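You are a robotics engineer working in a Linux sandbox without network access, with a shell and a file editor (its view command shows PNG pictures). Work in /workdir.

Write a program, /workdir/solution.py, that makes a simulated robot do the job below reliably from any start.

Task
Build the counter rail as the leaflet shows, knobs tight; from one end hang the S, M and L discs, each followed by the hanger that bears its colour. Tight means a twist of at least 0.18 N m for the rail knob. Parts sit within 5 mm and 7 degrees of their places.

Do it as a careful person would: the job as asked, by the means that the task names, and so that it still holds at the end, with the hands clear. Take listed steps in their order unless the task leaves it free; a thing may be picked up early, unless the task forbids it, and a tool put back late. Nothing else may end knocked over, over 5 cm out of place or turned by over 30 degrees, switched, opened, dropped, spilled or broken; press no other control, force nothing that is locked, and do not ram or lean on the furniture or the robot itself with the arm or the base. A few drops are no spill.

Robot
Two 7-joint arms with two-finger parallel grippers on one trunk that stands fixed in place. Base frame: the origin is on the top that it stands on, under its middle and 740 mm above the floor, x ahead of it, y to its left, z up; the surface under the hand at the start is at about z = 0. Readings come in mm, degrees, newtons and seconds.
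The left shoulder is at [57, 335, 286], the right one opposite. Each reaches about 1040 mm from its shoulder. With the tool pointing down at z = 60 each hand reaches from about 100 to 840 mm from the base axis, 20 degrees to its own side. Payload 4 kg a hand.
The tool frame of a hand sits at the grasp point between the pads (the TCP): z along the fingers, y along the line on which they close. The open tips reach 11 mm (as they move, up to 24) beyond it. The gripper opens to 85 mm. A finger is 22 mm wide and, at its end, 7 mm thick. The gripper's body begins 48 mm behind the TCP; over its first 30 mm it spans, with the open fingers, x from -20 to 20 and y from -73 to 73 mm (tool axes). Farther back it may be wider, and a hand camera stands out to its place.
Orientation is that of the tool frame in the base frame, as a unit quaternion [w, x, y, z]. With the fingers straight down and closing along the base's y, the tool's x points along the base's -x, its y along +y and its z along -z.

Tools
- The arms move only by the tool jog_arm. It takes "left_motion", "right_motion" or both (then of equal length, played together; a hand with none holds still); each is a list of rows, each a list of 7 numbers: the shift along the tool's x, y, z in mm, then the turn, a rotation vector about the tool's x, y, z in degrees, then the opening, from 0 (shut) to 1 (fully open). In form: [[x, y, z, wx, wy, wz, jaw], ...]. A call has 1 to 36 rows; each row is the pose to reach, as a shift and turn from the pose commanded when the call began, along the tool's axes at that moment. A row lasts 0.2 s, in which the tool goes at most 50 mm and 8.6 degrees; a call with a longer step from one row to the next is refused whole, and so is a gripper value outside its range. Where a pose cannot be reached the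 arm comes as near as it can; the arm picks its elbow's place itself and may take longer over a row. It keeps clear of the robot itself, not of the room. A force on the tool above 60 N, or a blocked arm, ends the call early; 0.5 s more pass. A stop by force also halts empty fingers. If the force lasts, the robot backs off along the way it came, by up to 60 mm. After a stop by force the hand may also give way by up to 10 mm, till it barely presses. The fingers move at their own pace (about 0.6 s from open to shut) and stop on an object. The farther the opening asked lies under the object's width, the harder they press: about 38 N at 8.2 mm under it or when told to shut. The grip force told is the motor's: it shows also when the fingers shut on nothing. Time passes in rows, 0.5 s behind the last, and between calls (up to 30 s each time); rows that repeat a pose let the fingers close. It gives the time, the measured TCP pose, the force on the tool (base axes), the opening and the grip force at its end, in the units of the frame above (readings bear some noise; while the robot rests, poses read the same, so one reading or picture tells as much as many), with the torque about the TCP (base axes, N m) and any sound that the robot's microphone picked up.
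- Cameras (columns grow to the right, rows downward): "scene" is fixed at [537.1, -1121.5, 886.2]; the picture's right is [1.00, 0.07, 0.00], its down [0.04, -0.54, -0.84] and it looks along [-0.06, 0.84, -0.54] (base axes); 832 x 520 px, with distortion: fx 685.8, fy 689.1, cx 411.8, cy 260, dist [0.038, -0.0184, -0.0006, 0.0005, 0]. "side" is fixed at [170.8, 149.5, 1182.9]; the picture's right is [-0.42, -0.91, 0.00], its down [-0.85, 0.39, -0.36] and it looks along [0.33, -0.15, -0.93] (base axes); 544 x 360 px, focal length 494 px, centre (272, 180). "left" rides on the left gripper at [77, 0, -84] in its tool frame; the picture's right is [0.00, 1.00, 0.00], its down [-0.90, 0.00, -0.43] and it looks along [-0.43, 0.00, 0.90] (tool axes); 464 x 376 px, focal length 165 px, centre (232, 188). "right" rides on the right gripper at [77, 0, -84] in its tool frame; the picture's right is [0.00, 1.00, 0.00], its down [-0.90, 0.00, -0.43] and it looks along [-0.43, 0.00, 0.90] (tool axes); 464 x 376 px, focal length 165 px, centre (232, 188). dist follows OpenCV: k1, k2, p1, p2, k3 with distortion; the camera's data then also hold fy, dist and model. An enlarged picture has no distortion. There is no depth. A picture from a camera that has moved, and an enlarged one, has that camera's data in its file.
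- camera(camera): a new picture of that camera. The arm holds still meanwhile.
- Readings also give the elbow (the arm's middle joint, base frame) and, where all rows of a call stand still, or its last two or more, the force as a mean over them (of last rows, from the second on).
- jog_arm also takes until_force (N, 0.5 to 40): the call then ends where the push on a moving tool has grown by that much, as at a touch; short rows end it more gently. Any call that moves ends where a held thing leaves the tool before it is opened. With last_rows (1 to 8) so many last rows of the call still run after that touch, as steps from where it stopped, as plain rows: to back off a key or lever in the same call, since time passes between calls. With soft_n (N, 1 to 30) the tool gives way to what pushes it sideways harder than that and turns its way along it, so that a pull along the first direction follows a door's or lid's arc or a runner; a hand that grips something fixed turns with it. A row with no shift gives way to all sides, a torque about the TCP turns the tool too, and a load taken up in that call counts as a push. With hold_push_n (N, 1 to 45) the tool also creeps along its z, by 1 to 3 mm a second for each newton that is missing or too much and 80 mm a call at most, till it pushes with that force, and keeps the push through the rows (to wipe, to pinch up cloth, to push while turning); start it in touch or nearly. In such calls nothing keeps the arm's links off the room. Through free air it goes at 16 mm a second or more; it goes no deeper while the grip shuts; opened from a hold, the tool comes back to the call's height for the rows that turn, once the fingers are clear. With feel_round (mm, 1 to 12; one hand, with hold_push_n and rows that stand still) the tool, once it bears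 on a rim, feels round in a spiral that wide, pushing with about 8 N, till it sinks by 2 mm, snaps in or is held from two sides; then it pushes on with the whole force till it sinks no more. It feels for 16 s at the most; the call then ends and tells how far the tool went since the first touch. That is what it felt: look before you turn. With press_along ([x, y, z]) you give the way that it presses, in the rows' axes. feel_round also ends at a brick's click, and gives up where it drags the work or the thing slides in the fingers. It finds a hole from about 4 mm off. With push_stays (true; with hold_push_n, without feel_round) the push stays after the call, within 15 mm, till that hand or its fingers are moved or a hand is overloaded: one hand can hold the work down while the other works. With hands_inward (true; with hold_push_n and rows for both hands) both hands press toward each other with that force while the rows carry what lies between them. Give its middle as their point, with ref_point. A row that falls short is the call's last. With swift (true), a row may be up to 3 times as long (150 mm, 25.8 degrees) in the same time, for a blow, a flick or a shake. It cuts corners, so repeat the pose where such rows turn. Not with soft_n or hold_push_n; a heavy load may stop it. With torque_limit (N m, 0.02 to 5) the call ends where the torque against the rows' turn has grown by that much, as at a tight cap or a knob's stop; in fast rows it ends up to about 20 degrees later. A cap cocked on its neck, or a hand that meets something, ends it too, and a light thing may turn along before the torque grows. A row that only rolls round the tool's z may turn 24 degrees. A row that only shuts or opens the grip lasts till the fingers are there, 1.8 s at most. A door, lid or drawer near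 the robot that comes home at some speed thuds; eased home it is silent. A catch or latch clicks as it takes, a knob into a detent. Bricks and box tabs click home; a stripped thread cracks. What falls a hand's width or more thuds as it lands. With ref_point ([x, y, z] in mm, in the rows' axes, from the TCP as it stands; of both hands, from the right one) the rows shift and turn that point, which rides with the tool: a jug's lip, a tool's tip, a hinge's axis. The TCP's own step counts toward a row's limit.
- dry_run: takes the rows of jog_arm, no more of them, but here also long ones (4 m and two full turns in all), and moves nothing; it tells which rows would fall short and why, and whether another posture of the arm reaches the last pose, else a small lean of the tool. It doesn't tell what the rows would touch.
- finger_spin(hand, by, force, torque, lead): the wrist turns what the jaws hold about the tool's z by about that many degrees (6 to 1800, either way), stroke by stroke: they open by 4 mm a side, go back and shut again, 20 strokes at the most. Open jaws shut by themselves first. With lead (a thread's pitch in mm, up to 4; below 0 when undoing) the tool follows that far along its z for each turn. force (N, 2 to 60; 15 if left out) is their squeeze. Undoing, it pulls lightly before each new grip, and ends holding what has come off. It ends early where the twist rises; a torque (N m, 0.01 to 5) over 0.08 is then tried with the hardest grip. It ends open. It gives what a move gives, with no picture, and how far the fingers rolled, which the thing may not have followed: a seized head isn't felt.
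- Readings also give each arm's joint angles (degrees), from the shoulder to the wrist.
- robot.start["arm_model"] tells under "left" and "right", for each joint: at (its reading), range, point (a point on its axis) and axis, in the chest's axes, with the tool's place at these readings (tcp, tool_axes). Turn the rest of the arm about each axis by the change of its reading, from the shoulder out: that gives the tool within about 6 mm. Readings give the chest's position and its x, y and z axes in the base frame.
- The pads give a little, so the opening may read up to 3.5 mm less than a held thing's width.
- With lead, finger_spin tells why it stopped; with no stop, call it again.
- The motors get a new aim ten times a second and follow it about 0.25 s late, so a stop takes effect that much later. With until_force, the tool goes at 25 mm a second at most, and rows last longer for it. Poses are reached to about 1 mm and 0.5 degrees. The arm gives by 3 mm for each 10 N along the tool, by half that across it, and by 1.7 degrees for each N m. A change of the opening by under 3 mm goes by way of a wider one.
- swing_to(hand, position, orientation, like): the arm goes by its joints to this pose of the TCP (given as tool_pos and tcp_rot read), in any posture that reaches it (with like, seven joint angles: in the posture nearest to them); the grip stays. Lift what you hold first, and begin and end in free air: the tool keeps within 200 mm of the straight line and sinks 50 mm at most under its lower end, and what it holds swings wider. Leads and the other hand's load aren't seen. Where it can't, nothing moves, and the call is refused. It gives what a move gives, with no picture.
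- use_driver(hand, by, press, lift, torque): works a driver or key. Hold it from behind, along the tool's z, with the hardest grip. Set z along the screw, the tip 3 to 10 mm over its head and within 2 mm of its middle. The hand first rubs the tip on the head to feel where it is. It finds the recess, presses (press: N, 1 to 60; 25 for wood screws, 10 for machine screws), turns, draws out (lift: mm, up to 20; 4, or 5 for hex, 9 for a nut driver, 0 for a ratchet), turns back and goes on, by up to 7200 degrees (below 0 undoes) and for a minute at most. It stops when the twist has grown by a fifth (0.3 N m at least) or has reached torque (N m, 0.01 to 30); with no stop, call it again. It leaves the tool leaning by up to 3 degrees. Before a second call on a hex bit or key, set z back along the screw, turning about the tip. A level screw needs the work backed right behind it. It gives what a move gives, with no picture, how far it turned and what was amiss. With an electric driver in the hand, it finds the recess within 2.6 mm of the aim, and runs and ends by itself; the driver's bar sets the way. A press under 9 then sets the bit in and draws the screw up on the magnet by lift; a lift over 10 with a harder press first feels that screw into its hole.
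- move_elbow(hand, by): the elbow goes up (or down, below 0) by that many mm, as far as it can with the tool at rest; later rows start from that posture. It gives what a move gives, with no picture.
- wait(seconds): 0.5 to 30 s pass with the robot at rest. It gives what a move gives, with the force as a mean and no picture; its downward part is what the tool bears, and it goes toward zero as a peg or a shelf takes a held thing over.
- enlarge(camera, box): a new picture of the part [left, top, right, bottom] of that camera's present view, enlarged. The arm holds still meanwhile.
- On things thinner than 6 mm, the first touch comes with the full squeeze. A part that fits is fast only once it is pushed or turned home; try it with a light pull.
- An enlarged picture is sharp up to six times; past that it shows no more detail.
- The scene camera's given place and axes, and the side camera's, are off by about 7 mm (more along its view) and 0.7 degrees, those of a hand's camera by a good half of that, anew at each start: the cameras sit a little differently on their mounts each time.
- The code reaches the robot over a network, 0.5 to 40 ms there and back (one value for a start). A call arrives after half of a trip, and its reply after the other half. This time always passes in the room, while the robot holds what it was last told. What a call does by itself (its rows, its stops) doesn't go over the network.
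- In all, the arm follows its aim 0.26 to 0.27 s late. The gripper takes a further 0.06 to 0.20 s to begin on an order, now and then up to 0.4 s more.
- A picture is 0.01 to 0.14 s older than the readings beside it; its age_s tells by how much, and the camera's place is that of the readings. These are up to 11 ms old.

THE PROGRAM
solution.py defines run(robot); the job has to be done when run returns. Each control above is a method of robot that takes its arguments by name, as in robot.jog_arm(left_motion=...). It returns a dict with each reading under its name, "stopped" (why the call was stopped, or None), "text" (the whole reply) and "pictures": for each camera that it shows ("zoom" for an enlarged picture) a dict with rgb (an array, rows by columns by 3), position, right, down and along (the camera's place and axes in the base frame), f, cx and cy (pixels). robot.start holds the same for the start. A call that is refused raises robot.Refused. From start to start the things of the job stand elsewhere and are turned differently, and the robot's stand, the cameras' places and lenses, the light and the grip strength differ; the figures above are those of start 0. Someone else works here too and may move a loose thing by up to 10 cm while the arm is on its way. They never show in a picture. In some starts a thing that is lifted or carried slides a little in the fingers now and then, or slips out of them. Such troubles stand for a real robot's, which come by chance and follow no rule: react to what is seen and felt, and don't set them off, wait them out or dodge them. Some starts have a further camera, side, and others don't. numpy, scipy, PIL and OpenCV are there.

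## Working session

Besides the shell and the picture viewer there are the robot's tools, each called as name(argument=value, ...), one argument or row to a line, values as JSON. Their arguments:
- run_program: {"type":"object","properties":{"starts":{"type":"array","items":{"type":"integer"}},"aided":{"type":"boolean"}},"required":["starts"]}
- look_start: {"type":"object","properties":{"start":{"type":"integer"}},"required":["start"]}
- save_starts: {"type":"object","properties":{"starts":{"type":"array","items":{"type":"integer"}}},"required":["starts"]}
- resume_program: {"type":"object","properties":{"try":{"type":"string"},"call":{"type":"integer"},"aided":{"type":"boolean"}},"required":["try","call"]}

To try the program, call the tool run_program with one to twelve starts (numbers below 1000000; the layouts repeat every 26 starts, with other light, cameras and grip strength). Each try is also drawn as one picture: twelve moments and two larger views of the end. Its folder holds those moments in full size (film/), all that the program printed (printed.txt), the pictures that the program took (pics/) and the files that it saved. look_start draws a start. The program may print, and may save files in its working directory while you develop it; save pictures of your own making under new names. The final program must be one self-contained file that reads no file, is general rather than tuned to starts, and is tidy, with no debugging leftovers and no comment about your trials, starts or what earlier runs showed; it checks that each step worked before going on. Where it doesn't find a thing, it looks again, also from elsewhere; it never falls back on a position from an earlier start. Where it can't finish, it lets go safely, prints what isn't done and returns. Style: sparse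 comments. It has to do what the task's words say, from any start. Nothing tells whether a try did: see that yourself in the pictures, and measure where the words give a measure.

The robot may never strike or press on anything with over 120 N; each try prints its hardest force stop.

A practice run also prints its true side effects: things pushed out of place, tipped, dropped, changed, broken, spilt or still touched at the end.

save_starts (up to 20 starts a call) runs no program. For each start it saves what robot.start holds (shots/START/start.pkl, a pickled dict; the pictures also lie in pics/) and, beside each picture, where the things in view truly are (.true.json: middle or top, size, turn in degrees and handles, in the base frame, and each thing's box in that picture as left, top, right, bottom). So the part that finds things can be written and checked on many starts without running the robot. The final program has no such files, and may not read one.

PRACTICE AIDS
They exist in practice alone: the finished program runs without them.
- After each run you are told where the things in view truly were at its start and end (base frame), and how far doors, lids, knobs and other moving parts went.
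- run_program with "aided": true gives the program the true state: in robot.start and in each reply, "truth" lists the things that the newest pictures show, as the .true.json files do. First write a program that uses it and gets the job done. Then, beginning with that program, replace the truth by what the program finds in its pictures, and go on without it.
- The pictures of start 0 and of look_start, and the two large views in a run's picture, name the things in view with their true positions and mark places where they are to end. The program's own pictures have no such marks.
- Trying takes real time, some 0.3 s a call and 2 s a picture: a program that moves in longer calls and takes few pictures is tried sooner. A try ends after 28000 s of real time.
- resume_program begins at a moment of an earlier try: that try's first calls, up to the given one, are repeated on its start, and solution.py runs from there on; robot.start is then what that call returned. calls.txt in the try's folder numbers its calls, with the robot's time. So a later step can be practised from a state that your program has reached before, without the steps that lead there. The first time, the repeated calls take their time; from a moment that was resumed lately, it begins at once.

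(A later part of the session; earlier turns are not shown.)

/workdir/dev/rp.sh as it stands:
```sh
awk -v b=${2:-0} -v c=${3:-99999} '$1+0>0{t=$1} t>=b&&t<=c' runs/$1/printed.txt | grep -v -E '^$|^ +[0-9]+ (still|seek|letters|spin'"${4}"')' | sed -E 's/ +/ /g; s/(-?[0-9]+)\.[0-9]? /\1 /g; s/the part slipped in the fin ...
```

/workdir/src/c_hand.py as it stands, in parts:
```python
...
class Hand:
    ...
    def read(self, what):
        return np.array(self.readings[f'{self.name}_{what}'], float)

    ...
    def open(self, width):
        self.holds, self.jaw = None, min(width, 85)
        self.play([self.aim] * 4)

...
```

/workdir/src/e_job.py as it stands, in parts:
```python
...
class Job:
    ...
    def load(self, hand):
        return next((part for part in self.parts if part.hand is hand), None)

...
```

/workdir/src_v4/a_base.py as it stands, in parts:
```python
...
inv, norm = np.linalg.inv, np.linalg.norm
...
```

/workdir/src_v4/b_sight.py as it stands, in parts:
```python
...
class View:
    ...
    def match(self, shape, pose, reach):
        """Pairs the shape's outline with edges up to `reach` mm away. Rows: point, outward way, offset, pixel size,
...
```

run_program(
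  starts=[210,211,300,301,302,303,304,305,306,307,308,309],
  aided=true,
)

```text
start 210: the program ran to its end; ended at 1025 s after 568 calls; force stops 0; side effects: none; picture: runs/039_start210/film.png
truly, at the start (base frame, mm): rail upright middle [629.0, 290.0, 117.0], turned 45.0 degrees; rail upright middle [693.0, 353.0, 117.0], turned 45.0 degrees; notched bar middle [580.0, -57.0, 29.0], turned 45.0 degrees; yellow size disc middle [774.0, 293.0, 48.0], turned 45.0 degrees; small child hanger middle [266.0, -215.0, 86.0], turned 45.0 degrees; green size disc middle [697.0, 216.0, 48.0], turned 45.0 degrees; medium child hanger middle [227.0, -254.0, 86.0], turned 45.0 degrees; red size disc middle [735.0, 254.0, 48.0], turned 45.0 degrees; large child hanger middle [304.0, -176.0, 86.0], turned 45.0 degrees; rail knob middle [774.0, 145.0, 25.0], turned 45.0 degrees; rail knob middle [838.0, 208.0, 25.0], turned 45.0 degrees; rail foot middle [488.0, 35.0, 26.0], turned 45.0 degrees; rail board middle [502.0, 21.0, 32.0], turned 45.0 degrees
truly, at the end (base frame, mm): rail upright middle [354.0, -99.0, 121.0], turned 44.0 degrees; rail upright middle [622.0, 170.0, 121.0], turned -47.0 degrees; notched bar middle [489.0, 35.0, 205.0], turned 45.0 degrees; yellow size disc middle [400.0, -54.0, 202.0], turned 45.0 degrees; small child hanger middle [434.0, -17.0, 139.0], turned 45.0 degrees; green size disc middle [470.0, 17.0, 202.0], turned 45.0 degrees; medium child hanger middle [506.0, 52.0, 139.0], turned 45.0 degrees; red size disc middle [541.0, 88.0, 202.0], turned 45.0 degrees; large child hanger middle [575.0, 125.0, 139.0], turned 45.0 degrees; rail knob middle [354.0, -99.0, 229.0], turned 132.0 degrees; rail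 knob middle [622.0, 170.0, 229.0], turned -163.0 degrees; rail leaflet middle [263.0, 213.0, 133.0], turned 43.0 degrees

start 211: the program ran to its end; ended at 1149 s after 647 calls; force stops 0; side effects: none; picture: runs/039_start211/film.png
truly, at the start (base frame, mm): rail upright middle [594.0, 255.0, 117.0], turned 45.0 degrees; rail upright middle [658.0, 318.0, 117.0], turned 45.0 degrees; notched bar middle [544.0, -92.0, 29.0], turned 45.0 degrees; yellow size disc middle [739.0, 258.0, 48.0], turned 45.0 degrees; small child hanger middle [230.0, -251.0, 86.0], turned 45.0 degrees; green size disc middle [661.0, 180.0, 48.0], turned 45.0 degrees; medium child hanger middle [191.0, -289.0, 86.0], turned 45.0 degrees; red size disc middle [700.0, 219.0, 48.0], turned 45.0 degrees; large child hanger middle [269.0, -212.0, 86.0], turned 45.0 degrees; rail knob middle [739.0, 110.0, 25.0], turned 45.0 degrees; rail knob middle [803.0, 173.0, 25.0], turned 45.0 degrees; rail foot middle [453.0, 0.0, 26.0], turned 45.0 degrees; rail board middle [467.0, -14.0, 32.0], turned 45.0 degrees
truly, at the end (base frame, mm): rail upright middle [318.0, -134.0, 121.0], turned 44.0 degrees; rail upright middle [587.0, 134.0, 121.0], turned 43.0 degrees; notched bar middle [453.0, 0.0, 205.0], turned 45.0 degrees; yellow size disc middle [364.0, -89.0, 202.0], turned 46.0 degrees; small child hanger middle [398.0, -51.0, 139.0], turned 45.0 degrees; green size disc middle [435.0, -18.0, 202.0], turned 45.0 degrees; medium child hanger middle [468.0, 19.0, 139.0], turned 45.0 degrees; red size disc middle [506.0, 53.0, 202.0], turned 45.0 degrees; large child hanger middle [539.0, 90.0, 139.0], turned 45.0 degrees; rail knob middle [319.0, -134.0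, 229.0], turned 130.0 degrees; rail knob middle [587.0, 134.0, 229.0], turned 156.0 degrees; rail leaflet middle [242.0, 205.0, 133.0], turned 34.0 degrees

start 300: the program ran to its end; ended at 1222 s after 779 calls; force stops 0; side effects: none; picture: runs/039_start300/film.png
truly, at the start (base frame, mm): rail upright middle [629.0, 290.0, 117.0], turned 45.0 degrees; rail upright middle [693.0, 353.0, 117.0], turned 45.0 degrees; notched bar middle [580.0, -57.0, 29.0], turned 45.0 degrees; yellow size disc middle [774.0, 293.0, 48.0], turned 45.0 degrees; small child hanger middle [266.0, -215.0, 86.0], turned 45.0 degrees; green size disc middle [697.0, 216.0, 48.0], turned 45.0 degrees; medium child hanger middle [227.0, -254.0, 86.0], turned 45.0 degrees; red size disc middle [735.0, 254.0, 48.0], turned 45.0 degrees; large child hanger middle [304.0, -176.0, 86.0], turned 45.0 degrees; rail knob middle [774.0, 145.0, 25.0], turned 45.0 degrees; rail knob middle [838.0, 208.0, 25.0], turned 45.0 degrees; rail foot middle [488.0, 35.0, 26.0], turned 45.0 degrees; rail board middle [502.0, 21.0, 32.0], turned 45.0 degrees
truly, at the end (base frame, mm): rail upright middle [354.0, -99.0, 121.0], turned 43.0 degrees; rail upright middle [622.0, 169.0, 121.0], turned -47.0 degrees; notched bar middle [488.0, 36.0, 205.0], turned 45.0 degrees; yellow size disc middle [400.0, -53.0, 202.0], turned 45.0 degrees; small child hanger middle [435.0, -17.0, 139.0], turned 45.0 degrees; green size disc middle [470.0, 17.0, 202.0], turned 45.0 degrees; medium child hanger middle [505.0, 53.0, 139.0], turned 45.0 degrees; red size disc middle [540.0, 88.0, 202.0], turned 45.0 degrees; large child hanger middle [576.0, 124.0, 139.0], turned 45.0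 degrees; rail knob middle [354.0, -99.0, 229.0], turned 132.0 degrees; rail knob middle [622.0, 169.0, 229.0], turned -140.0 degrees

start 301: the program ran to its end; ended at 1061 s after 575 calls; force stops 0; side effects: none; picture: runs/039_start301/film.png
truly, at the start (base frame, mm): rail upright middle [629.0, 290.0, 117.0], turned 45.0 degrees; rail upright middle [693.0, 354.0, 117.0], turned 45.0 degrees; notched bar middle [580.0, -57.0, 29.0], turned 45.0 degrees; yellow size disc middle [774.0, 293.0, 48.0], turned 45.0 degrees; small child hanger middle [266.0, -215.0, 86.0], turned 45.0 degrees; green size disc middle [697.0, 216.0, 48.0], turned 45.0 degrees; medium child hanger middle [227.0, -254.0, 86.0], turned 45.0 degrees; red size disc middle [735.0, 255.0, 48.0], turned 45.0 degrees; large child hanger middle [304.0, -176.0, 86.0], turned 45.0 degrees; rail knob middle [774.0, 145.0, 25.0], turned 45.0 degrees; rail knob middle [838.0, 209.0, 25.0], turned 45.0 degrees; rail foot middle [488.0, 35.0, 26.0], turned 45.0 degrees; rail board middle [502.0, 21.0, 32.0], turned 45.0 degrees
truly, at the end (base frame, mm): rail upright middle [354.0, -99.0, 121.0], turned 43.0 degrees; rail upright middle [622.0, 169.0, 121.0], turned -47.0 degrees; notched bar middle [488.0, 35.0, 205.0], turned 45.0 degrees; yellow size disc middle [400.0, -53.0, 202.0], turned 45.0 degrees; small child hanger middle [435.0, -18.0, 139.0], turned 45.0 degrees; green size disc middle [471.0, 17.0, 202.0], turned 45.0 degrees; medium child hanger middle [505.0, 53.0, 139.0], turned 45.0 degrees; red size disc middle [541.0, 88.0, 202.0], turned 45.0 degrees; large child hanger middle [577.0, 124.0, 139.0], turned 45.0 degrees; rail knob middle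 [354.0, -99.0, 229.0], turned 146.0 degrees; rail knob middle [622.0, 169.0, 229.0], turned -144.0 degrees; rail leaflet middle [296.0, 240.0, 133.0], turned 42.0 degrees

start 302: the program ran to its end; ended at 1254 s after 717 calls; force stops 0; side effects: none; picture: runs/039_start302/film.png
truly, at the start (base frame, mm): rail upright middle [629.0, 290.0, 117.0], turned 45.0 degrees; rail upright middle [693.0, 353.0, 117.0], turned 45.0 degrees; notched bar middle [580.0, -57.0, 29.0], turned 45.0 degrees; yellow size disc middle [774.0, 293.0, 48.0], turned 45.0 degrees; small child hanger middle [266.0, -215.0, 86.0], turned 45.0 degrees; green size disc middle [697.0, 216.0, 48.0], turned 45.0 degrees; medium child hanger middle [227.0, -254.0, 86.0], turned 45.0 degrees; red size disc middle [735.0, 254.0, 48.0], turned 45.0 degrees; large child hanger middle [304.0, -176.0, 86.0], turned 45.0 degrees; rail knob middle [774.0, 145.0, 25.0], turned 45.0 degrees; rail knob middle [838.0, 208.0, 25.0], turned 45.0 degrees; rail foot middle [488.0, 35.0, 26.0], turned 45.0 degrees; rail board middle [502.0, 21.0, 32.0], turned 45.0 degrees; white sample box right front ear middle [512.0, -94.0, -128.0], turned to -0.0 degrees (shut 90.0, open 0.0)
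truly, at the end (base frame, mm): rail upright middle [354.0, -99.0, 121.0], turned 43.0 degrees; rail upright middle [622.0, 169.0, 121.0], turned -46.0 degrees; notched bar middle [488.0, 35.0, 205.0], turned 45.0 degrees; yellow size disc middle [400.0, -53.0, 202.0], turned 45.0 degrees; small child hanger middle [435.0, -18.0, 139.0], turned 45.0 degrees; green size disc middle [470.0, 17.0, 202.0], turned 45.0 degrees; medium child hanger middle [506.0, 53.0, 139.0], turned 45.0 degrees; red size disc middle [540.0, 88.0, 202.0], turned 45.0 degrees; large child hanger middle [576.0, 123.0, 139.0], turned 45.0 degrees; rail knob middle [354.0, -99.0, 229.0], turned 130.0 degrees; rail knob middle [622.0, 169.0, 229.0], turned -148.0 degrees
truly, parts that move: white sample box right front ear turns from 90 (shut) to 0 (open) degrees: -0 at the start, -0 to -0 on the way, -0 at the end; white sample box right side turns from 90 (shut) to 0 (open) degrees: 0 at the start, 0 to 0 on the way, 0 at the end; white sample box right lid wing turns from 90 (shut) to 0 (open) degrees: 0 at the start, 0 to 0 on the way, 0 at the end; white sample box right back ear turns from 90 (shut) to 0 (open) degrees: 0 at the start, 0 to 0 on the way, 0 at the end

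start 303: the program ran to its end; ended at 1036 s after 564 calls; force stops 0; side effects: none; picture: runs/039_start303/film.png
truly, at the start (base frame, mm): rail upright middle [629.0, 290.0, 117.0], turned 45.0 degrees; rail upright middle [693.0, 353.0, 117.0], turned 45.0 degrees; notched bar middle [580.0, -57.0, 29.0], turned 45.0 degrees; yellow size disc middle [774.0, 293.0, 48.0], turned 45.0 degrees; small child hanger middle [266.0, -215.0, 86.0], turned 45.0 degrees; green size disc middle [697.0, 216.0, 48.0], turned 45.0 degrees; medium child hanger middle [227.0, -254.0, 86.0], turned 45.0 degrees; red size disc middle [735.0, 254.0, 48.0], turned 45.0 degrees; large child hanger middle [304.0, -176.0, 86.0], turned 45.0 degrees; rail knob middle [774.0, 145.0, 25.0], turned 45.0 degrees; rail knob middle [838.0, 208.0, 25.0], turned 45.0 degrees; rail foot middle [488.0, 35.0, 26.0], turned 45.0 degrees; rail board middle [502.0, 21.0, 32.0], turned 45.0 degrees; rolled vest middle [321.0, -214.0, -113.0], turned 43.0 degrees; white sample box right front ear middle [512.0, -94.0, -128.0], turned to -0.0 degrees (shut 90.0, open 0.0); white sample box inner wall middle [368.0, -35.0, -128.0], turned to -0.0 degrees (shut 90.0, open 0.0)
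truly, at the end (base frame, mm): rail upright middle [354.0, -99.0, 121.0], turned 43.0 degrees; rail upright middle [622.0, 169.0, 121.0], turned -47.0 degrees; notched bar middle [488.0, 35.0, 205.0], turned 45.0 degrees; yellow size disc middle [400.0, -53.0, 202.0], turned 45.0 degrees; small child hanger middle [436.0, -18.0, 139.0], turned 45.0 degrees; green size disc middle [470.0, 17.0, 202.0], turned 45.0 degrees; medium child hanger middle [506.0, 54.0, 139.0], turned 45.0 degrees; red size disc middle [541.0, 88.0, 202.0], turned 45.0 degrees; large child hanger middle [577.0, 124.0, 139.0], turned 45.0 degrees; rail knob middle [354.0, -99.0, 229.0], turned 134.0 degrees; rail knob middle [622.0, 169.0, 229.0], turned -109.0 degrees
truly, parts that move: white sample box right front ear turns from 90 (shut) to 0 (open) degrees: -0 at the start, -0 to -0 on the way, -0 at the end; white sample box inner wall turns from 90 (shut) to 0 (open) degrees: -0 at the start, -0 to -0 on the way, -0 at the end; white sample box lid turns from 90 (shut) to 0 (open) degrees: 0 at the start, 0 to 0 on the way, 0 at the end; white sample box back wall turns from 90 (shut) to 0 (open) degrees: -0 at the start, -0 to -0 on the way, -0 at the end; white sample box lid flap turns from 90 (shut) to 0 (open) degrees: 0 at the start, 0 to 0 on the way, 0 at the end; white sample box front wall turns from 90 (shut) to 0 (open) degrees: -0 at the start, -0 to -0 on the way, -0 at the end; white sample box right lid wing turns from 90 (shut) to 0 (open) degrees: 0 at the start, 0 to 0 on the way, 0 at the end; white sample box right back ear turns from 90 (shut) to 0 (open) degrees: 0 at the start, 0 to 0 on the way, 0 at the end

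start 304: the program ran to its end; ended at 1770 s after 1135 calls; force stops 0; side effects: none; picture: runs/039_start304/film.png
truly, at the start (base frame, mm): rail upright middle [629.0, 290.0, 117.0], turned 45.0 degrees; rail upright middle [693.0, 353.0, 117.0], turned 45.0 degrees; notched bar middle [580.0, -57.0, 29.0], turned 45.0 degrees; yellow size disc middle [774.0, 293.0, 48.0], turned 45.0 degrees; small child hanger middle [266.0, -215.0, 86.0], turned 45.0 degrees; green size disc middle [697.0, 216.0, 48.0], turned 45.0 degrees; medium child hanger middle [227.0, -254.0, 86.0], turned 45.0 degrees; red size disc middle [735.0, 254.0, 48.0], turned 45.0 degrees; large child hanger middle [304.0, -176.0, 86.0], turned 45.0 degrees; rail knob middle [774.0, 145.0, 25.0], turned 45.0 degrees; rail knob middle [838.0, 208.0, 25.0], turned 45.0 degrees; rail foot middle [488.0, 35.0, 26.0], turned 45.0 degrees; rail board middle [502.0, 21.0, 32.0], turned 45.0 degrees
truly, at the end (base frame, mm): rail upright middle [353.0, -100.0, 121.0], turned 44.0 degrees; rail upright middle [620.0, 171.0, 121.0], turned -46.0 degrees; notched bar middle [487.0, 35.0, 205.0], turned 45.0 degrees; yellow size disc middle [399.0, -53.0, 202.0], turned 46.0 degrees; small child hanger middle [433.0, -16.0, 139.0], turned 45.0 degrees; green size disc middle [470.0, 18.0, 202.0], turned 45.0 degrees; medium child hanger middle [503.0, 56.0, 139.0], turned 45.0 degrees; red size disc middle [541.0, 89.0, 202.0], turned -135.0 degrees; large child hanger middle [573.0, 127.0, 139.0], turned 45.0 degrees; rail knob middle [353.0, -100.0, 229.0], turned 141.0 degrees; rail knob middle [620.0, 171.0, 229.0], turned -150.0 degrees

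start 305: the program ran to its end; ended at 1474 s after 894 calls; force stops 0; side effects: none; picture: runs/039_start305/film.png
truly, at the start (base frame, mm): rail upright middle [629.0, 290.0, 117.0], turned 45.0 degrees; rail upright middle [693.0, 353.0, 117.0], turned 45.0 degrees; notched bar middle [580.0, -57.0, 29.0], turned 45.0 degrees; yellow size disc middle [774.0, 293.0, 48.0], turned 45.0 degrees; small child hanger middle [266.0, -215.0, 86.0], turned 45.0 degrees; green size disc middle [697.0, 216.0, 48.0], turned 45.0 degrees; medium child hanger middle [227.0, -254.0, 86.0], turned 45.0 degrees; red size disc middle [735.0, 254.0, 48.0], turned 45.0 degrees; large child hanger middle [304.0, -176.0, 86.0], turned 45.0 degrees; rail knob middle [774.0, 145.0, 25.0], turned 45.0 degrees; rail knob middle [838.0, 208.0, 25.0], turned 45.0 degrees; rail foot middle [488.0, 35.0, 26.0], turned 45.0 degrees; rail board middle [502.0, 21.0, 32.0], turned 45.0 degrees
truly, at the end (base frame, mm): rail upright middle [354.0, -99.0, 121.0], turned 44.0 degrees; rail upright middle [623.0, 170.0, 121.0], turned -46.0 degrees; notched bar middle [488.0, 35.0, 205.0], turned 45.0 degrees; yellow size disc middle [400.0, -54.0, 202.0], turned 45.0 degrees; small child hanger middle [434.0, -16.0, 139.0], turned 45.0 degrees; green size disc middle [471.0, 17.0, 202.0], turned 45.0 degrees; medium child hanger middle [508.0, 52.0, 139.0], turned 45.0 degrees; red size disc middle [542.0, 88.0, 202.0], turned 45.0 degrees; large child hanger middle [576.0, 125.0, 139.0], turned 45.0 degrees; rail knob middle [354.0, -99.0, 229.0], turned 128.0 degrees; rail knob middle [623.0, 170.0, 229.0], turned -109.0 degrees

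start 306: the program ran to its end; ended at 1020 s after 568 calls; force stops 0; side effects: none; picture: runs/039_start306/film.png
truly, at the start (base frame, mm): rail upright middle [594.0, 254.0, 117.0], turned 45.0 degrees; rail upright middle [658.0, 318.0, 117.0], turned 45.0 degrees; notched bar middle [544.0, -92.0, 29.0], turned 45.0 degrees; yellow size disc middle [739.0, 258.0, 48.0], turned 45.0 degrees; small child hanger middle [230.0, -251.0, 86.0], turned 45.0 degrees; green size disc middle [661.0, 180.0, 48.0], turned 45.0 degrees; medium child hanger middle [191.0, -290.0, 86.0], turned 45.0 degrees; red size disc middle [700.0, 219.0, 48.0], turned 45.0 degrees; large child hanger middle [269.0, -212.0, 86.0], turned 45.0 degrees; rail knob middle [739.0, 109.0, 25.0], turned 45.0 degrees; rail knob middle [803.0, 173.0, 25.0], turned 45.0 degrees; rail foot middle [453.0, 0.0, 26.0], turned 45.0 degrees; rail board middle [467.0, -14.0, 32.0], turned 45.0 degrees; rail leaflet middle [285.0, 256.0, 133.0], turned 51.0 degrees
truly, at the end (base frame, mm): rail upright middle [318.0, -134.0, 121.0], turned 43.0 degrees; rail upright middle [587.0, 134.0, 121.0], turned 43.0 degrees; notched bar middle [453.0, 0.0, 205.0], turned 45.0 degrees; yellow size disc middle [364.0, -89.0, 202.0], turned 45.0 degrees; small child hanger middle [399.0, -52.0, 139.0], turned 45.0 degrees; green size disc middle [436.0, -18.0, 202.0], turned 45.0 degrees; medium child hanger middle [470.0, 19.0, 139.0], turned 45.0 degrees; red size disc middle [506.0, 53.0, 202.0], turned 45.0 degrees; large child hanger middle [540.0, 89.0, 139.0], turned 45.0 degrees; rail knob middle [318.0, -134.0, 229.0], turned 131.0 degrees; rail knob middle [587.0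, 134.0, 229.0], turned -180.0 degrees; rail leaflet middle [285.0, 256.0, 133.0], turned 51.0 degrees

start 307: the program ran to its end; ended at 1398 s after 836 calls; force stops 0; side effects: none; picture: runs/039_start307/film.png
truly, at the start (base frame, mm): rail upright middle [629.0, 290.0, 117.0], turned 45.0 degrees; rail upright middle [693.0, 353.0, 117.0], turned 45.0 degrees; notched bar middle [580.0, -57.0, 29.0], turned 45.0 degrees; yellow size disc middle [774.0, 293.0, 48.0], turned 45.0 degrees; small child hanger middle [266.0, -215.0, 86.0], turned 45.0 degrees; green size disc middle [697.0, 216.0, 48.0], turned 45.0 degrees; medium child hanger middle [227.0, -254.0, 86.0], turned 45.0 degrees; red size disc middle [735.0, 254.0, 48.0], turned 45.0 degrees; large child hanger middle [304.0, -176.0, 86.0], turned 45.0 degrees; rail knob middle [774.0, 145.0, 25.0], turned 45.0 degrees; rail knob middle [838.0, 208.0, 25.0], turned 45.0 degrees; rail foot middle [488.0, 35.0, 26.0], turned 45.0 degrees; rail board middle [502.0, 21.0, 32.0], turned 45.0 degrees
truly, at the end (base frame, mm): rail upright middle [354.0, -99.0, 121.0], turned 44.0 degrees; rail upright middle [622.0, 170.0, 121.0], turned -47.0 degrees; notched bar middle [488.0, 35.0, 205.0], turned 45.0 degrees; yellow size disc middle [399.0, -54.0, 202.0], turned 45.0 degrees; small child hanger middle [437.0, -20.0, 139.0], turned 45.0 degrees; green size disc middle [470.0, 17.0, 202.0], turned 45.0 degrees; medium child hanger middle [504.0, 54.0, 139.0], turned 45.0 degrees; red size disc middle [540.0, 87.0, 202.0], turned 45.0 degrees; large child hanger middle [575.0, 124.0, 139.0], turned 45.0 degrees; rail knob middle [354.0, -99.0, 229.0], turned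 -115.0 degrees; rail knob middle [622.0, 170.0, 229.0], turned -153.0 degrees

start 308: the program ran to its end; ended at 1403 s after 807 calls; force stops 0; side effects: none; picture: runs/039_start308/film.png
truly, at the start (base frame, mm): rail upright middle [629.0, 290.0, 117.0], turned 45.0 degrees; rail upright middle [693.0, 353.0, 117.0], turned 45.0 degrees; notched bar middle [580.0, -57.0, 29.0], turned 45.0 degrees; yellow size disc middle [774.0, 293.0, 48.0], turned 45.0 degrees; small child hanger middle [266.0, -215.0, 86.0], turned 45.0 degrees; green size disc middle [697.0, 216.0, 48.0], turned 45.0 degrees; medium child hanger middle [227.0, -254.0, 86.0], turned 45.0 degrees; red size disc middle [735.0, 254.0, 48.0], turned 45.0 degrees; large child hanger middle [304.0, -176.0, 86.0], turned 45.0 degrees; rail knob middle [774.0, 145.0, 25.0], turned 45.0 degrees; rail knob middle [838.0, 208.0, 25.0], turned 45.0 degrees; rail foot middle [488.0, 35.0, 26.0], turned 45.0 degrees; rail board middle [502.0, 21.0, 32.0], turned 45.0 degrees; rail leaflet middle [314.0, 261.0, 133.0], turned 51.0 degrees
truly, at the end (base frame, mm): rail upright middle [354.0, -99.0, 121.0], turned 44.0 degrees; rail upright middle [622.0, 170.0, 121.0], turned -47.0 degrees; notched bar middle [488.0, 36.0, 205.0], turned 45.0 degrees; yellow size disc middle [399.0, -53.0, 202.0], turned 45.0 degrees; small child hanger middle [433.0, -15.0, 139.0], turned 45.0 degrees; green size disc middle [470.0, 17.0, 202.0], turned 45.0 degrees; medium child hanger middle [504.0, 55.0, 139.0], turned 45.0 degrees; red size disc middle [541.0, 88.0, 202.0], turned 46.0 degrees; large child hanger middle [577.0, 124.0, 139.0], turned 45.0 degrees; rail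 knob middle [354.0, -99.0, 229.0], turned 131.0 degrees; rail knob middle [622.0, 170.0, 229.0], turned -145.0 degrees; rail leaflet middle [314.0, 261.0, 133.0], turned 51.0 degrees

start 309: the program ran to its end; ended at 1740 s after 1066 calls; force stops 0; side effects: rail knob0 on the floor; picture: runs/039_start309/film.png
truly, at the start (base frame, mm): rail upright middle [629.0, 290.0, 117.0], turned 45.0 degrees; rail upright middle [693.0, 353.0, 117.0], turned 45.0 degrees; notched bar middle [580.0, -57.0, 29.0], turned 45.0 degrees; yellow size disc middle [774.0, 293.0, 48.0], turned 45.0 degrees; small child hanger middle [266.0, -215.0, 86.0], turned 45.0 degrees; green size disc middle [697.0, 216.0, 48.0], turned 45.0 degrees; medium child hanger middle [227.0, -254.0, 86.0], turned 45.0 degrees; red size disc middle [735.0, 254.0, 48.0], turned 45.0 degrees; large child hanger middle [304.0, -176.0, 86.0], turned 45.0 degrees; rail knob middle [774.0, 145.0, 25.0], turned 45.0 degrees; rail knob middle [838.0, 208.0, 25.0], turned 45.0 degrees; rail foot middle [488.0, 35.0, 26.0], turned 45.0 degrees; rail board middle [502.0, 21.0, 32.0], turned 45.0 degrees
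truly, at the end (base frame, mm): rail upright middle [354.0, -99.0, 121.0], turned 45.0 degrees; rail upright middle [622.0, 170.0, 121.0], turned -46.0 degrees; notched bar middle [489.0, 35.0, 205.0], turned 45.0 degrees; yellow size disc middle [774.0, 293.0, 48.0], turned 45.0 degrees; small child hanger middle [266.0, -215.0, 86.0], turned 45.0 degrees; green size disc middle [697.0, 216.0, 48.0], turned 45.0 degrees; medium child hanger middle [227.0, -254.0, 86.0], turned 45.0 degrees; red size disc middle [735.0, 254.0, 48.0], turned 45.0 degrees; large child hanger middle [305.0, -176.0, 86.0], turned 45.0 degrees; rail knob middle [694.0, -295.0, -726.0], turned -38.0 degrees; rail knob middle [838.0, 208.0, 25.0], turned 45.0 degrees; rail leaflet middle [257.0, 217.0, 133.0], turned 45.0 degrees
```

```bash
cd /workdir; sh dev/rp.sh 039_start309 0 2000 '|guess|elbow' | head -70; for s in 210 211 300 301 302 303 304 305 306 307 308; do echo == $s; grep -v -E '^ +[0-9]+ (still|seek|letters|spin|guess|elbow|spot|feel|choose|lower|put|foot|leaflet|offer|inspect)|^$|RSS' runs/039_start$s/printed.txt | cut -c1-130; done
```

```text
 70 leaflet None [-35 198 0 -0 -0 0.1] 0.59
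 70 choose first upright left [279 80 184 128 -126 0 ] 16 0.00
 129 spot first upright [280 80 189 0 0 90.9] 0.71
 133 spot first upright [280 80 189 0 -0 90.7] 0.80
 139 feel first upright [279 79 230 -0 -0 91.2] 0.69
 150 feel first upright [-190 0 232 -0 -0 89.5] 0.62
 156 lower first upright [-190 -0 194 -0 -0 90.1] 0 -0.47
 161 spot first upright [-189 -0 194 0 -0 89.4] 0.69
 161 choose second upright left [369 80 184 -179 -0 -0.4] 16 0.00
 168 spot second upright [369 79 189 -0 -0 -179.3] 0.70
 173 spot second upright [370 80 189 -1 -0 -179.4] 0.81
 178 feel second upright [369 79 231 -0 0 -178.9] 0.63
 186 feel second upright [189 0 232 -0 0 89.8] 0.67
 192 lower second upright [190 0 194 -0 0 89.8] 0 -0.82
 197 spot second upright [190 -0 194 0 -0 89.3] 0.70
 197 choose bar left [0 -129 38 176 -0 -0.1] 8 0
 204 spot bar [-0 -130 29 0 -0 180 ] 0.69
 209 spot bar [0 -130 29 -0 0 -180 ] 0.76
 214 feel bar [0 -129 65 -0 1 -179.9] 0.69
 223 feel bar [-0 -0 242 0 0 -179.9] 0.65
 230 lower bar [0 -0 204 -0 -0 -179.9] 0 -0.08
 234 spot bar [0 -0 204 0 2 -179.9] 0.69
 234 choose first knob left [278 -123 40 154 -84 11.3] 27.60 0.64
 241 spot first knob [279 -124 24 0 -0 -17.5] 0.77
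 245 spot first knob [279 -124 24 0 -0 -17.5] 0.74
 250 feel first knob [278 -124 54 0 -0 -17.5] 0.73
 250 put first knob [210 -100 24 -0 -0 -17.5] 8.01 68
 259 choose first knob left [208 -99 40 157 -86 0.2] 27.60 0
 261 spot first knob [208 -99 25 0 0 -17.5] 0.76
 265 spot first knob [208 -98 25 0 0 -17.5] 0.71
 270 feel first knob [207 -99 56 0 0 -17.5] 0.70
first knob: slip
 334 foot None [-0 0 -0 0 0 -0 ] 0.48
 334 leaflet None [-35 198 0 -0 -0 0.1] 0.58
 364 SHORT left [-529 374 336 96 -143 -17.] [77 20 -48 86 7 71 -56.]
 374 SHORT left [-515 334 462 0 -180 -0.] [90 28 -48 49 21 110 8.]
 375 SHORT left [-515 333 461 -1 180 0.] [90 28 -48 49 21 110 8.]
 375 inspect first knob [-502 427 25 -0 0 21.7] 0.00
 378 SHORT left [-531 384 463 -67 167 0.] [100 26 -38 49 16 109 -38.]
 379 SHORT left [-531 383 466 -67 167 0.] [100 26 -38 49 16 110 -38.]
 396 SHORT left [162 293 493 109 -114 7.] [-69 43 -119 70 28 109 11.]
 417 SHORT right [-378 403 491 -161 50 1.] [62 11 -57 66 8 96 -105.]
 418 SHORT right [-379 403 492 -161 49 2.] [61 11 -57 66 8 96 -104.]
 418 inspect first knob None 0 no
 451 SHORT left [-519 366 377 -144 94 22.] [92 19 -20 74 -10 86 -88.]
 452 SHORT left [-519 366 377 -144 94 22.] [92 19 -20 74 -10 86 -89.]
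 464 SHORT left [-506 356 281 -1 -180 -0.] [74 34 -68 86 32 81 -8.]
 466 SHORT left [-509 355 458 -1 -180 -0.] [83 31 -69 53 30 111 -1.]
 466 inspect first knob [-491 449 3 -25 -97 124.9] 0.00
 467 SHORT left [-509 355 458 -1 -180 -0.] [83 31 -69 53 31 111 -1.]
first knob: left hand out of reach, approached as far as the arm can: row 1 (row 1: the arm would meet the rob
 468 SHORT left [-509 355 458 -1 -180 -0.] [83 31 -69 53 31 111 -1.]
 524 foot None [-0 -0 -0 0 0 -0 ] 0.47
 524 leaflet None [-35 198 0 -0 -0 0.1] 0.57
 556 SHORT left [-531 375 338 97 -143 -17.] [68 25 -64 85 16 72 -65.]
 557 SHORT left [-531 375 338 97 -142 -17.] [68 25 -64 85 16 72 -65.]
 569 SHORT left [-519 338 467 0 -180 -0.] [94 26 -40 48 18 110 10.]
 570 SHORT left [-519 338 466 -0 180 0.] [94 27 -40 48 18 110 10.]
 570 inspect first knob [-504 429 25 -0 -1 155.4] 0.00
 584 SHORT left [-517 362 378 -142 96 21.] [91 19 -21 74 -9 87 -87.]
 586 SHORT left [-517 362 378 -142 95 21.] [91 19 -21 74 -9 87 -87.]
 599 SHORT left [-505 352 458 0 -180 -0.] [81 34 -78 54 36 113 -6.]
 600 SHORT left [-505 352 458 0 -180 -0.] [81 34 -78 54 36 113 -6.]
 600 inspect first knob [-488 444 4 7 -58 14.6] 0.00
 601 SHORT left [-505 352 458 0 -180 0.] [81 34 -78 54 36 113 -6.]
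first knob: left hand out of reach, approached as far as the arm can: row 1 (row 1: the arm would meet the rob
 602 SHORT left [-505 352 458 0 -180 0.] [81 34 -78 54 36 113 -6.]
 655 foot None [-0 -0 -0 0 0 -0 ] 0.46
 655 leaflet None [-35 198 0 -0 -0 0 ] 0.57
 686 SHORT left [-533 374 338 98 -142 -18.] [70 25 -62 85 15 72 -64.]
== 210
The rail is built and hung.
END 1025.1 [] 
== 211
second knob: the fingers closed to 0.1 mm, not to 27.6
The rail is built and hung.
END 1148.9 [] 
== 300
first upright: the first upright does not go in
first upright: the first upright does not go in
The rail is built and hung.
END 1222.4 [] 
== 301
The rail is built and hung.
END 1060.9 [] 
== 302
green disc: the part slipped in the fingers
The rail is built and hung.
END 1254.3 [] 
== 303
The rail is built and hung.
END 1036.1 [] 
== 304
first upright: the part slipped in the fingers
second knob: the second knob is not where it was
second knob: the second knob cannot be reached
red disc: the part slipped in the fingers
red disc: the hand met something on its way
yellow hanger: the part slipped in the fingers
The rail is built and hung.
END 1769.9 [] 
== 305
first knob: the part slipped in the fingers
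yellow hanger: the part slipped in the fingers
The rail is built and hung.
END 1474.3 [] 
== 306
The rail is built and hung.
END 1020.2 [] 
== 307
first knob: the part slipped in the fingers
green hanger: the part slipped in the fingers
  1240 SHORT left [-434.  130.  220.  -66.  159.  -24.] [ 93.  33.  -6.  81.  22.  70. -16.]
  1244 SHORT left [-432.  127.  221.  -69.  159.  -23.] [ 92.  32.  -6.  81.  21.  70. -18.]
green hanger: left hand out of reach, approached as far as the arm can: row 1 (row 1: the arm would meet the other arm; short by 4
  1245 SHORT left [-430.  125.  221.  -62.  162.  -23.] [ 91.  32.  -8.  82.  21.  68. -12.]
green hanger: left hand out of reach, approached as far as the arm can: row 2 (row 2: the arm would meet the other arm; short by 4
The rail is built and hung.
END 1397.7 [] 
== 308
yellow hanger: the part slipped in the fingers
yellow hanger: the yellow hanger is not where it was
yellow hanger: the hand met something on its way
The rail is built and hung.
END 1402.7 [] 
```

```bash
cd /workdir; export OMP_NUM_THREADS=1 OPENBLAS_NUM_THREADS=1; awk '$2+0>268 && $2+0<290' runs/039_start309/calls.txt | tr '\n' ';'; echo; timeout 300 python dev/rep2.py 039_start309 259 'first knob' 1 | cut -c1-170; cat dev/when.py; python - <<'E'
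import pickle,numpy as np
np.set_printoptions(suppress=True,precision=0)
d=pickle.load(open('runs/039_start309/log.pkl','rb')); Fi=np.linalg.inv(d['foot'])
for e in d['log']:
    if 268<e['t']<300: print(e['t'],e['hand'],(Fi@e['tools']['left'][0])[:3,3],[(Fi@np.r_[t['centre'],1])[:3] for t in e['truth'] if 'knob' in t['name']])
E
```

```text
236 269.2 s jog_arm;237 270.2 s jog_arm;238 270.2 s enlarge;239 270.2 s enlarge;240 272.2 s jog_arm;241 281.3 s jog_arm;242 285.0 s jog_arm;243 286.5 s jog_arm;244 286.5 s camera;245 286.6 s enlarge;246 288.5 s jog_arm;
258.8
   left 2 206,-94,110 209,-99,110 [209 -99 110] load 99 hand 28 arm 108 {}
   left 15 209,-99,105 209,-99,91 209,-99,77 209,-99,63 209,-99,49 [209 -99  40] load 99 hand 10 arm 97 {'until_force': 8}
   left 6 209,-99,45 209,-99,50 209,-99,55 209,-99,60 209,-99,65 209,-99,70 [209 -99  70] load 30 hand 19 arm 98 {'until_force': 12}
   left 2 208,-97,70 207,-95,70 [207 -95  70] load 29 hand 19 arm 104 {}
   left 15 205,-93,70 202,-87,70 200,-85,114 200,-84,180 196,-78,190 [194 -74 200] load 20 hand 5 arm 106 {'until_force': 6}
   left 21 193,-72,200 160,-84,160 69,-105,150 -30,-105,150 -130,-105,150 [-130 -105  150] load 46 hand 20 arm 125 {}
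   left 13 -150,-105,150 -190,-88,160 -190,-62,205 -190,-44,260 -190,0,270 [-190    0  270] load 17 hand 20 arm 130 {}
   left 2 -190,0,253 -190,0,244 [-190    0  244] load 2 hand 5 arm 163 {}
   left 6 -190,0,255 -190,0,267 -190,0,279 -190,0,290 -190,0,302 -190,0,314 [-190    0  314] load 99 hand 8 arm 164 {}
l28/0
import pickle,sys,numpy as np
np.set_printoptions(suppress=True, precision=0, linewidth=200)
d=pickle.load(open(f'runs/{sys.argv[1]}/files/log.pkl','rb')) if __import__('os').path.exists(f'runs/{sys.argv[1]}/files/log.pkl') else pickle.load(open(f'runs/{sys.argv[1]}/log.pkl','rb'))
F=np.linalg.inv(d['foot']); last={}
for n,e in enumerate(d['log']):
    for t in e['truth'] or []:
        if any(k in t['name'] for k in sys.argv[2].split(',')):
            c=(F@[*t['centre'],1])[:3]
            if t['name'] not in last or np.linalg.norm(c-last[t['name']][0])>2:
                print(n,round(e['t']),t['name'],c,t['yaw'],t['tilt'],'prev seen',last.get(t['name'],(0,0))[1])
            last[t['name']]=(c,round(e['t']))
270.2 left [ 208. -100.   69.] [array([208., -99.,  56.]), array([ 370., -125.,   25.])]
270.2 right [ 208. -100.   69.] [array([208., -99.,  56.]), array([ 370., -125.,   25.])]
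286.5 right [ -75. -104.  151.] [array([ -88., -379., -726.]), array([ 370., -125.,   25.])]
286.5 right [ -75. -104.  151.] [array([ -88., -379., -726.]), array([ 370., -125.,   25.])]
293.3 left [333. 211. 347.] [array([ -88., -379., -726.]), array([ 370., -125.,   25.])]
293.3 left [333. 211. 347.] [array([ -88., -379., -726.]), array([ 370., -125.,   25.])]
296.7 left [336.  86. 347.] [array([ -88., -379., -726.]), array([ 370., -125.,   25.])]
296.7 left [336.  86. 347.] [array([ -88., -379., -726.]), array([ 370., -125.,   25.])]
```

View /workdir/runs/039_start309/film.png

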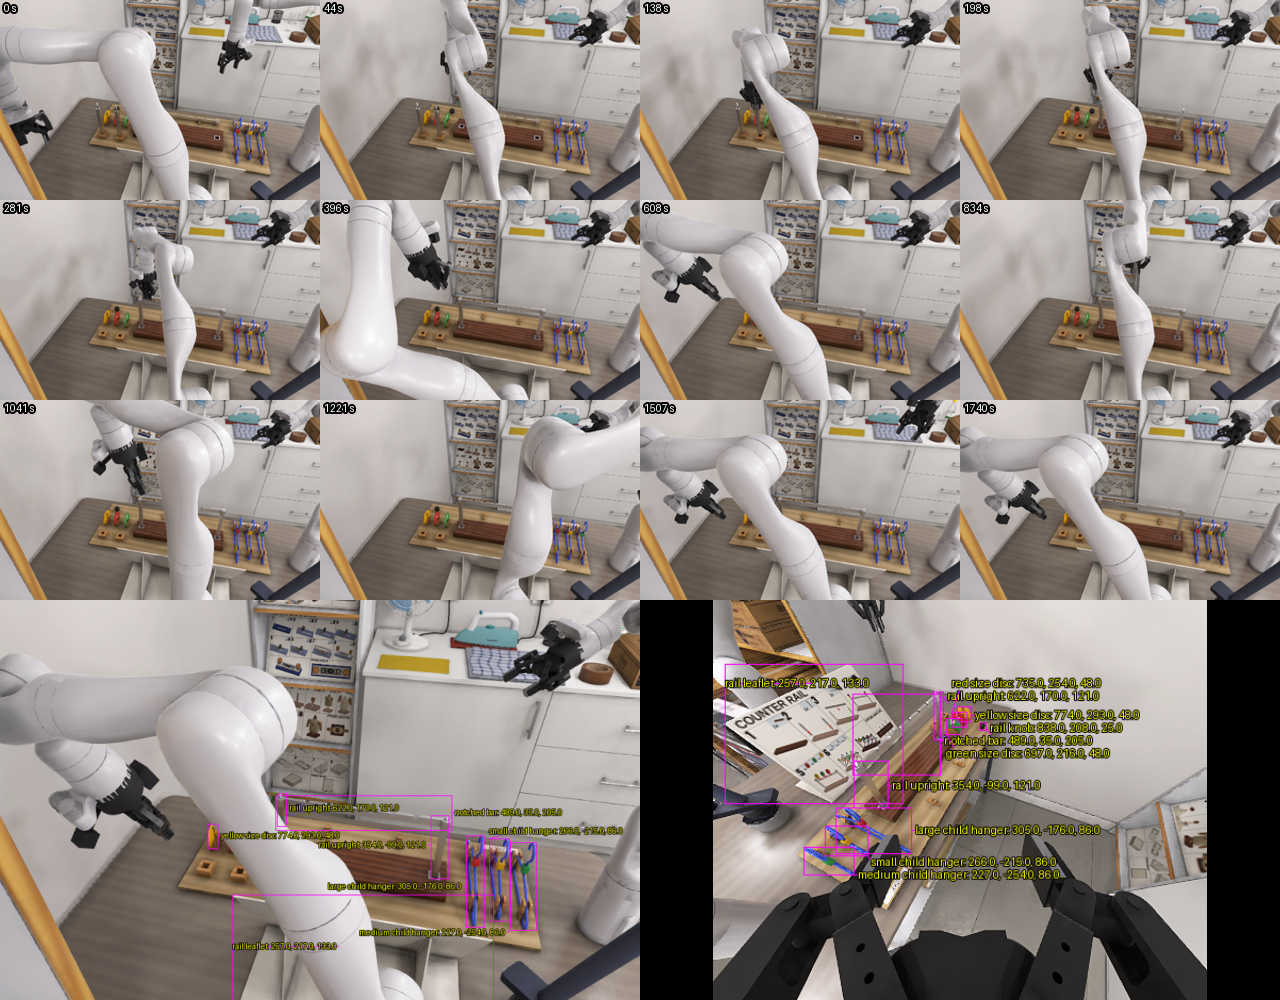

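```bash
cd /workdir; python - <<'E'
import pickle,numpy as np,glob,re
np.set_printoptions(suppress=True,precision=0,linewidth=200)
for r in sorted(glob.glob('runs/03[89]_*')):
    L=open(r+'/printed.txt').read().splitlines(); d=pickle.load(open(r+'/log.pkl','rb')); Fi=np.linalg.inv(d['foot'])
    for i,l in enumerate(L):
        if 'slipped in the' in l:
            name=l.split(':')[0]; prev=[p for p in L[:i] if re.match(r' +\d+ (feel|spot|lower)',p)][-1]; t=float(prev.split()[0])
            nxt=[p for p in L[i:] if re.match(r' +\d+ (inspect|feel) +'+name,p)][:1]
            e=[e for e in d['log'] if e['t']>t+1][0]
            f=lambda s: re.sub(r'\.\d? ',' ',re.sub(' +',' ',s)).split('pics')[0]
            print(r[-3:],f(prev),'| hand',round(e['t']-t),'s',(Fi@e['tools']['left'][0])[:3,3],'|',f(nxt[0]).replace(name,'') if nxt else '')
E
sh dev/rp.sh 039_start300 100 420 '|guess|elbow' | head -90
```

```text
200  952 spot red hanger [-278 -19 138 -0 1 -0 ] 0.83  | hand 7 s [-279.   11.  192.] |  1058 inspect  [-277 -11 138 0 1 0 ] 0.68 
202  816 feel yellow disc [384 -18 97 0 -0 -0.3] 0.66  | hand 15 s [320. -11. 191.] |  910 inspect  [355 -15 47 0 0 179.9] 0.52 
202  1042 feel red disc [328 -19 98 0 0 -0.1] 0.66  | hand 15 s [274.  -9. 226.] |  1142 inspect  [296 -14 47 -0 0 -0.2] 0.54 
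203  138 feel first upright [ 280 80 230 -0 0 -178.4] 0.66  | hand 6 s [-110.   96.  225.] |  144 feel  [-110 97 190 2 1 -179.7] 0.64 
203  223 feel bar [ 0 -129 65 0 -0 180 ] 0.72  | hand 6 s [  0. -43. 101.] |  334 inspect  [ 0 -90 20 -0 -0 179.9] 0.72 
203  420 feel first knob [ 210 -100 54 -0 0 -178.5] 0.71  | hand 19 s [-189.  -58.  224.] |  532 inspect  [-135 -77 25 -35 -115 -26.8] 0.56 
205  182 feel second upright [369 80 231 -0 0 91.7] 0.65  | hand 6 s [260.  32. 264.] |  271 inspect  [304 50 190 -0 -0 57.5] 0.70 
206  139 feel first upright [ 279 78 229 0 0 -178.7] 0.68  | hand 6 s [-110.   95.  226.] |  145 feel  [-110 93 191 -2 -1 179.9] 0.60 
207  136 feel first upright [280 79 232 0 -0 0.9] 0.68  | hand 6 s [-94.  96. 226.] |  142 feel  [-93 96 204 0 -2 -1.1] 0.61 
207  142 feel first upright [-93 96 204 0 -2 -1.1] 0.61  | hand 11 s [-136.   54.  275.] |  243 inspect  [-95 100 190 0 -0 -2.4] 0.62 
208  143 feel first upright [280 81 229 -0 -0 -88.8] 0.70  | hand 10 s [-191.   19.  243.] |  244 inspect  [-187 92 190 -0 -0 -86.6] 0.62 
210  830 feel yellow disc [385 -19 96 -0 -0 179.4] 0.66  | hand 6 s [206.   3. 349.] |  943 inspect  [ 256 0 44 -42 -0 -174.7] 0.62 
302  792 feel green disc [275 -20 98 -1 -0 179.3] 0.68  | hand 6 s [270. -19. 215.] |  888 inspect  [ 307 -13 42 -43 2 -172.9] 0.37 
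304  139 feel first upright [ 280 81 230 0 0 -178.9] 0.70  | hand 7 s [-108.   95.  223.] |  146 feel  [-109 94 192 -1 -1 179.8] 0.62 
304  1005 feel red disc [329 -20 97 0 0 0.1] 0.63  | hand 5 s [243.  -1. 266.] |  1094 inspect  [244 -11 39 -56 -53 59.7] 0.10 
304  1410 feel yellow hanger [-332 -19 207 -0 1 0.3] 0.65  | hand 12 s [-80. 111. 245.] |  1531 inspect  [-66 165 10 -30 94 6.9] 0.72 
305  279 feel first knob [ 210 -100 55 0 0 -17.7] 0.70  | hand 16 s [ -36. -105.  150.] |  383 inspect  [ 31 -158 25 -142 -61 -14.3] 0.66 
305  1096 feel yellow hanger [-332 -18 208 -0 1 -0 ] 0.66  | hand 10 s [-191.  126.  296.] |  1214 inspect  [-102 162 16 26 115 23.9] 0.71 
307  265 feel first knob [209 -99 54 0 0 -17.7] 0.70  | hand 19 s [ -49. -105.  149.] |  372 inspect  [ 69 -107 25 -110 106 -14.3] 0.70 
307  1144 spot green hanger [-387 -20 139 0 1 -0 ] 0.76  | hand 8 s [-387.    8.  227.] |  1240 inspect  [-392 -4 138 0 -1 -0.1] 0.65 
308  864 feel yellow hanger [-333 -15 207 -0 0 0 ] 0.59  | hand 10 s [-191.  114.  303.] |  974 inspect  [-180 223 117 -3 29 0.6] 0.69 
309  270 feel first knob [207 -99 56 0 0 -17.5] 0.70  | hand 16 s [ -75. -104.  151.] |  375 inspect  [-502 427 25 -0 0 21.7] 0.00 
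 131 spot first upright [279 80 190 -0 0 -88.8] 0.72
 135 spot first upright [279 80 190 0 0 -89.1] 0.76
 140 feel first upright [279 80 229 0 0 -88.8] 0.69
 151 feel first upright [-190 -0 234 -0 -0 -8.7] 0.67
 171 lower first upright [-189 -0 219 -0 0 -90 ] 0 24.54
 173 feel first upright [-189 -0 225 -0 0 -89.1] 0.66
 177 lower first upright [-190 -0 218 0 -0 -90.1] 1 23.05
 181 lower first upright [-190 -1 218 -0 -0 -89.6] 2 23.15
 185 lower first upright [-188 -0 218 -0 0 -89.7] 3 23.25
 190 lower first upright [-189 0 218 -0 -0 -90.2] 4 23.05
 192 feel first upright [-188 0 225 -0 -0 -89.5] 0.66
 196 lower first upright [-189 0 217 -0 -0 -90.6] 5 22.88
 200 lower first upright [-191 -0 218 -0 -0 -89.5] 6 23.08
 204 lower first upright [-191 -1 218 -0 -0 -89.6] 7 23.08
 209 lower first upright [-189 -1 220 0 -0 -90.2] 8 25.18
 211 feel first upright [-188 -1 227 0 -0 -89.6] 0.67
 214 lower first upright [-188 -0 220 0 -0 -90.1] 9 25.50
 219 lower first upright [-188 2 220 -0 0 -89.6] 10 25.40
 223 lower first upright [-191 1 220 0 -0 -90.1] 11 25.40
 227 lower first upright [-192 -0 220 0 -0 -90.1] 12 25.20
 230 feel first upright [-193 0 227 0 -0 -89.7] 0.68
 233 lower first upright [-191 -2 218 0 0 -89.7] 13 23.22
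first upright: the first upright does not go in
 236 feel first upright [-191 -2 224 0 -0 -89.4] 0.68
 243 feel first upright [-190 -0 233 0 0 0.5] 0.66
 247 lower first upright [-190 -1 218 -0 -0 0 ] 0 23.32
 250 feel first upright [-189 -1 226 0 0 0.6] 0.62
 253 lower first upright [-189 -0 219 -0 -0 0.1] 1 24.23
 257 lower first upright [-188 -0 219 -0 0 0.1] 2 24.23
 262 lower first upright [-188 1 221 0 0 0.1] 3 26.43
 266 lower first upright [-190 -0 221 0 0 -0.4] 4 26.33
 269 feel first upright [-190 0 228 2 0 0 ] 0.63
 272 lower first upright [-191 -0 218 -0 -0 -0.5] 5 23.62
 276 lower first upright [-190 -1 218 -0 -0 0.3] 6 23.52
 281 lower first upright [-189 -2 218 -0 0 0.3] 7 23.52
 285 lower first upright [-187 -0 220 -0 0 -0.4] 8 25.52
 288 feel first upright [-187 -0 228 1 0 -0.1] 0.63
 291 lower first upright [-189 2 222 0 -0 -0.4] 9 27.08
 295 lower first upright [-191 0 221 -0 -0 0 ] 10 26.88
 300 lower first upright [-192 -2 221 -0 -0 0 ] 11 26.38
 304 lower first upright [-190 -2 221 -0 -0 -0.5] 12 26.28
 307 feel first upright [-190 -4 229 3 0 -0.2] 0.63
 310 lower first upright [-188 -2 219 -0 0 0.2] 13 24.79
first upright: the first upright does not go in
 313 feel first upright [-187 -2 226 1 0 0.6] 0.60
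 317 feel first upright [-190 0 231 0 -0 0.1] 0.63
 329 lower first upright [-189 -0 217 -0 -0 0.2] 0 22.60
 332 feel first upright [-189 -0 226 0 0 0.6] 0.61
 335 lower first upright [-189 -0 219 -0 0 -0.1] 1 24.39
 339 lower first upright [-188 -0 219 -0 0 0.4] 2 24.69
 344 lower first upright [-189 1 221 -0 -0 0.4] 3 26.89
 348 lower first upright [-191 0 221 -0 -0 -0.1] 4 26.49
 351 feel first upright [-190 0 227 2 -0 0.5] 0.68
 356 lower first upright [-191 -0 194 -0 -0 -0.3] 5 -0.96
 361 spot first upright [-189 -0 194 0 -0 1 ] 0.73
 361 choose second upright left [370 80 184 -179 -1 -0.4] 16 0.00
 369 spot second upright [370 79 189 -0 0 0.4] 0.69
 374 spot second upright [370 80 189 -0 0 0.3] 0.81
 379 feel second upright [371 79 230 0 0 -0.1] 0.63
 386 feel second upright [190 -0 232 -0 0 -89.5] 0.65
 392 lower second upright [190 0 194 -0 0 -90 ] 0 -0.73
 397 spot second upright [189 -0 194 0 0 -89.4] 0.72
 397 choose bar left [0 -129 38 177 0 -0.1] 8 0
 404 spot bar [0 -130 29 -0 0 -179.9] 0.76
 409 spot bar [0 -130 29 -0 0 -180 ] 0.76
 414 feel bar [0 -130 64 0 1 -179.9] 0.75
```

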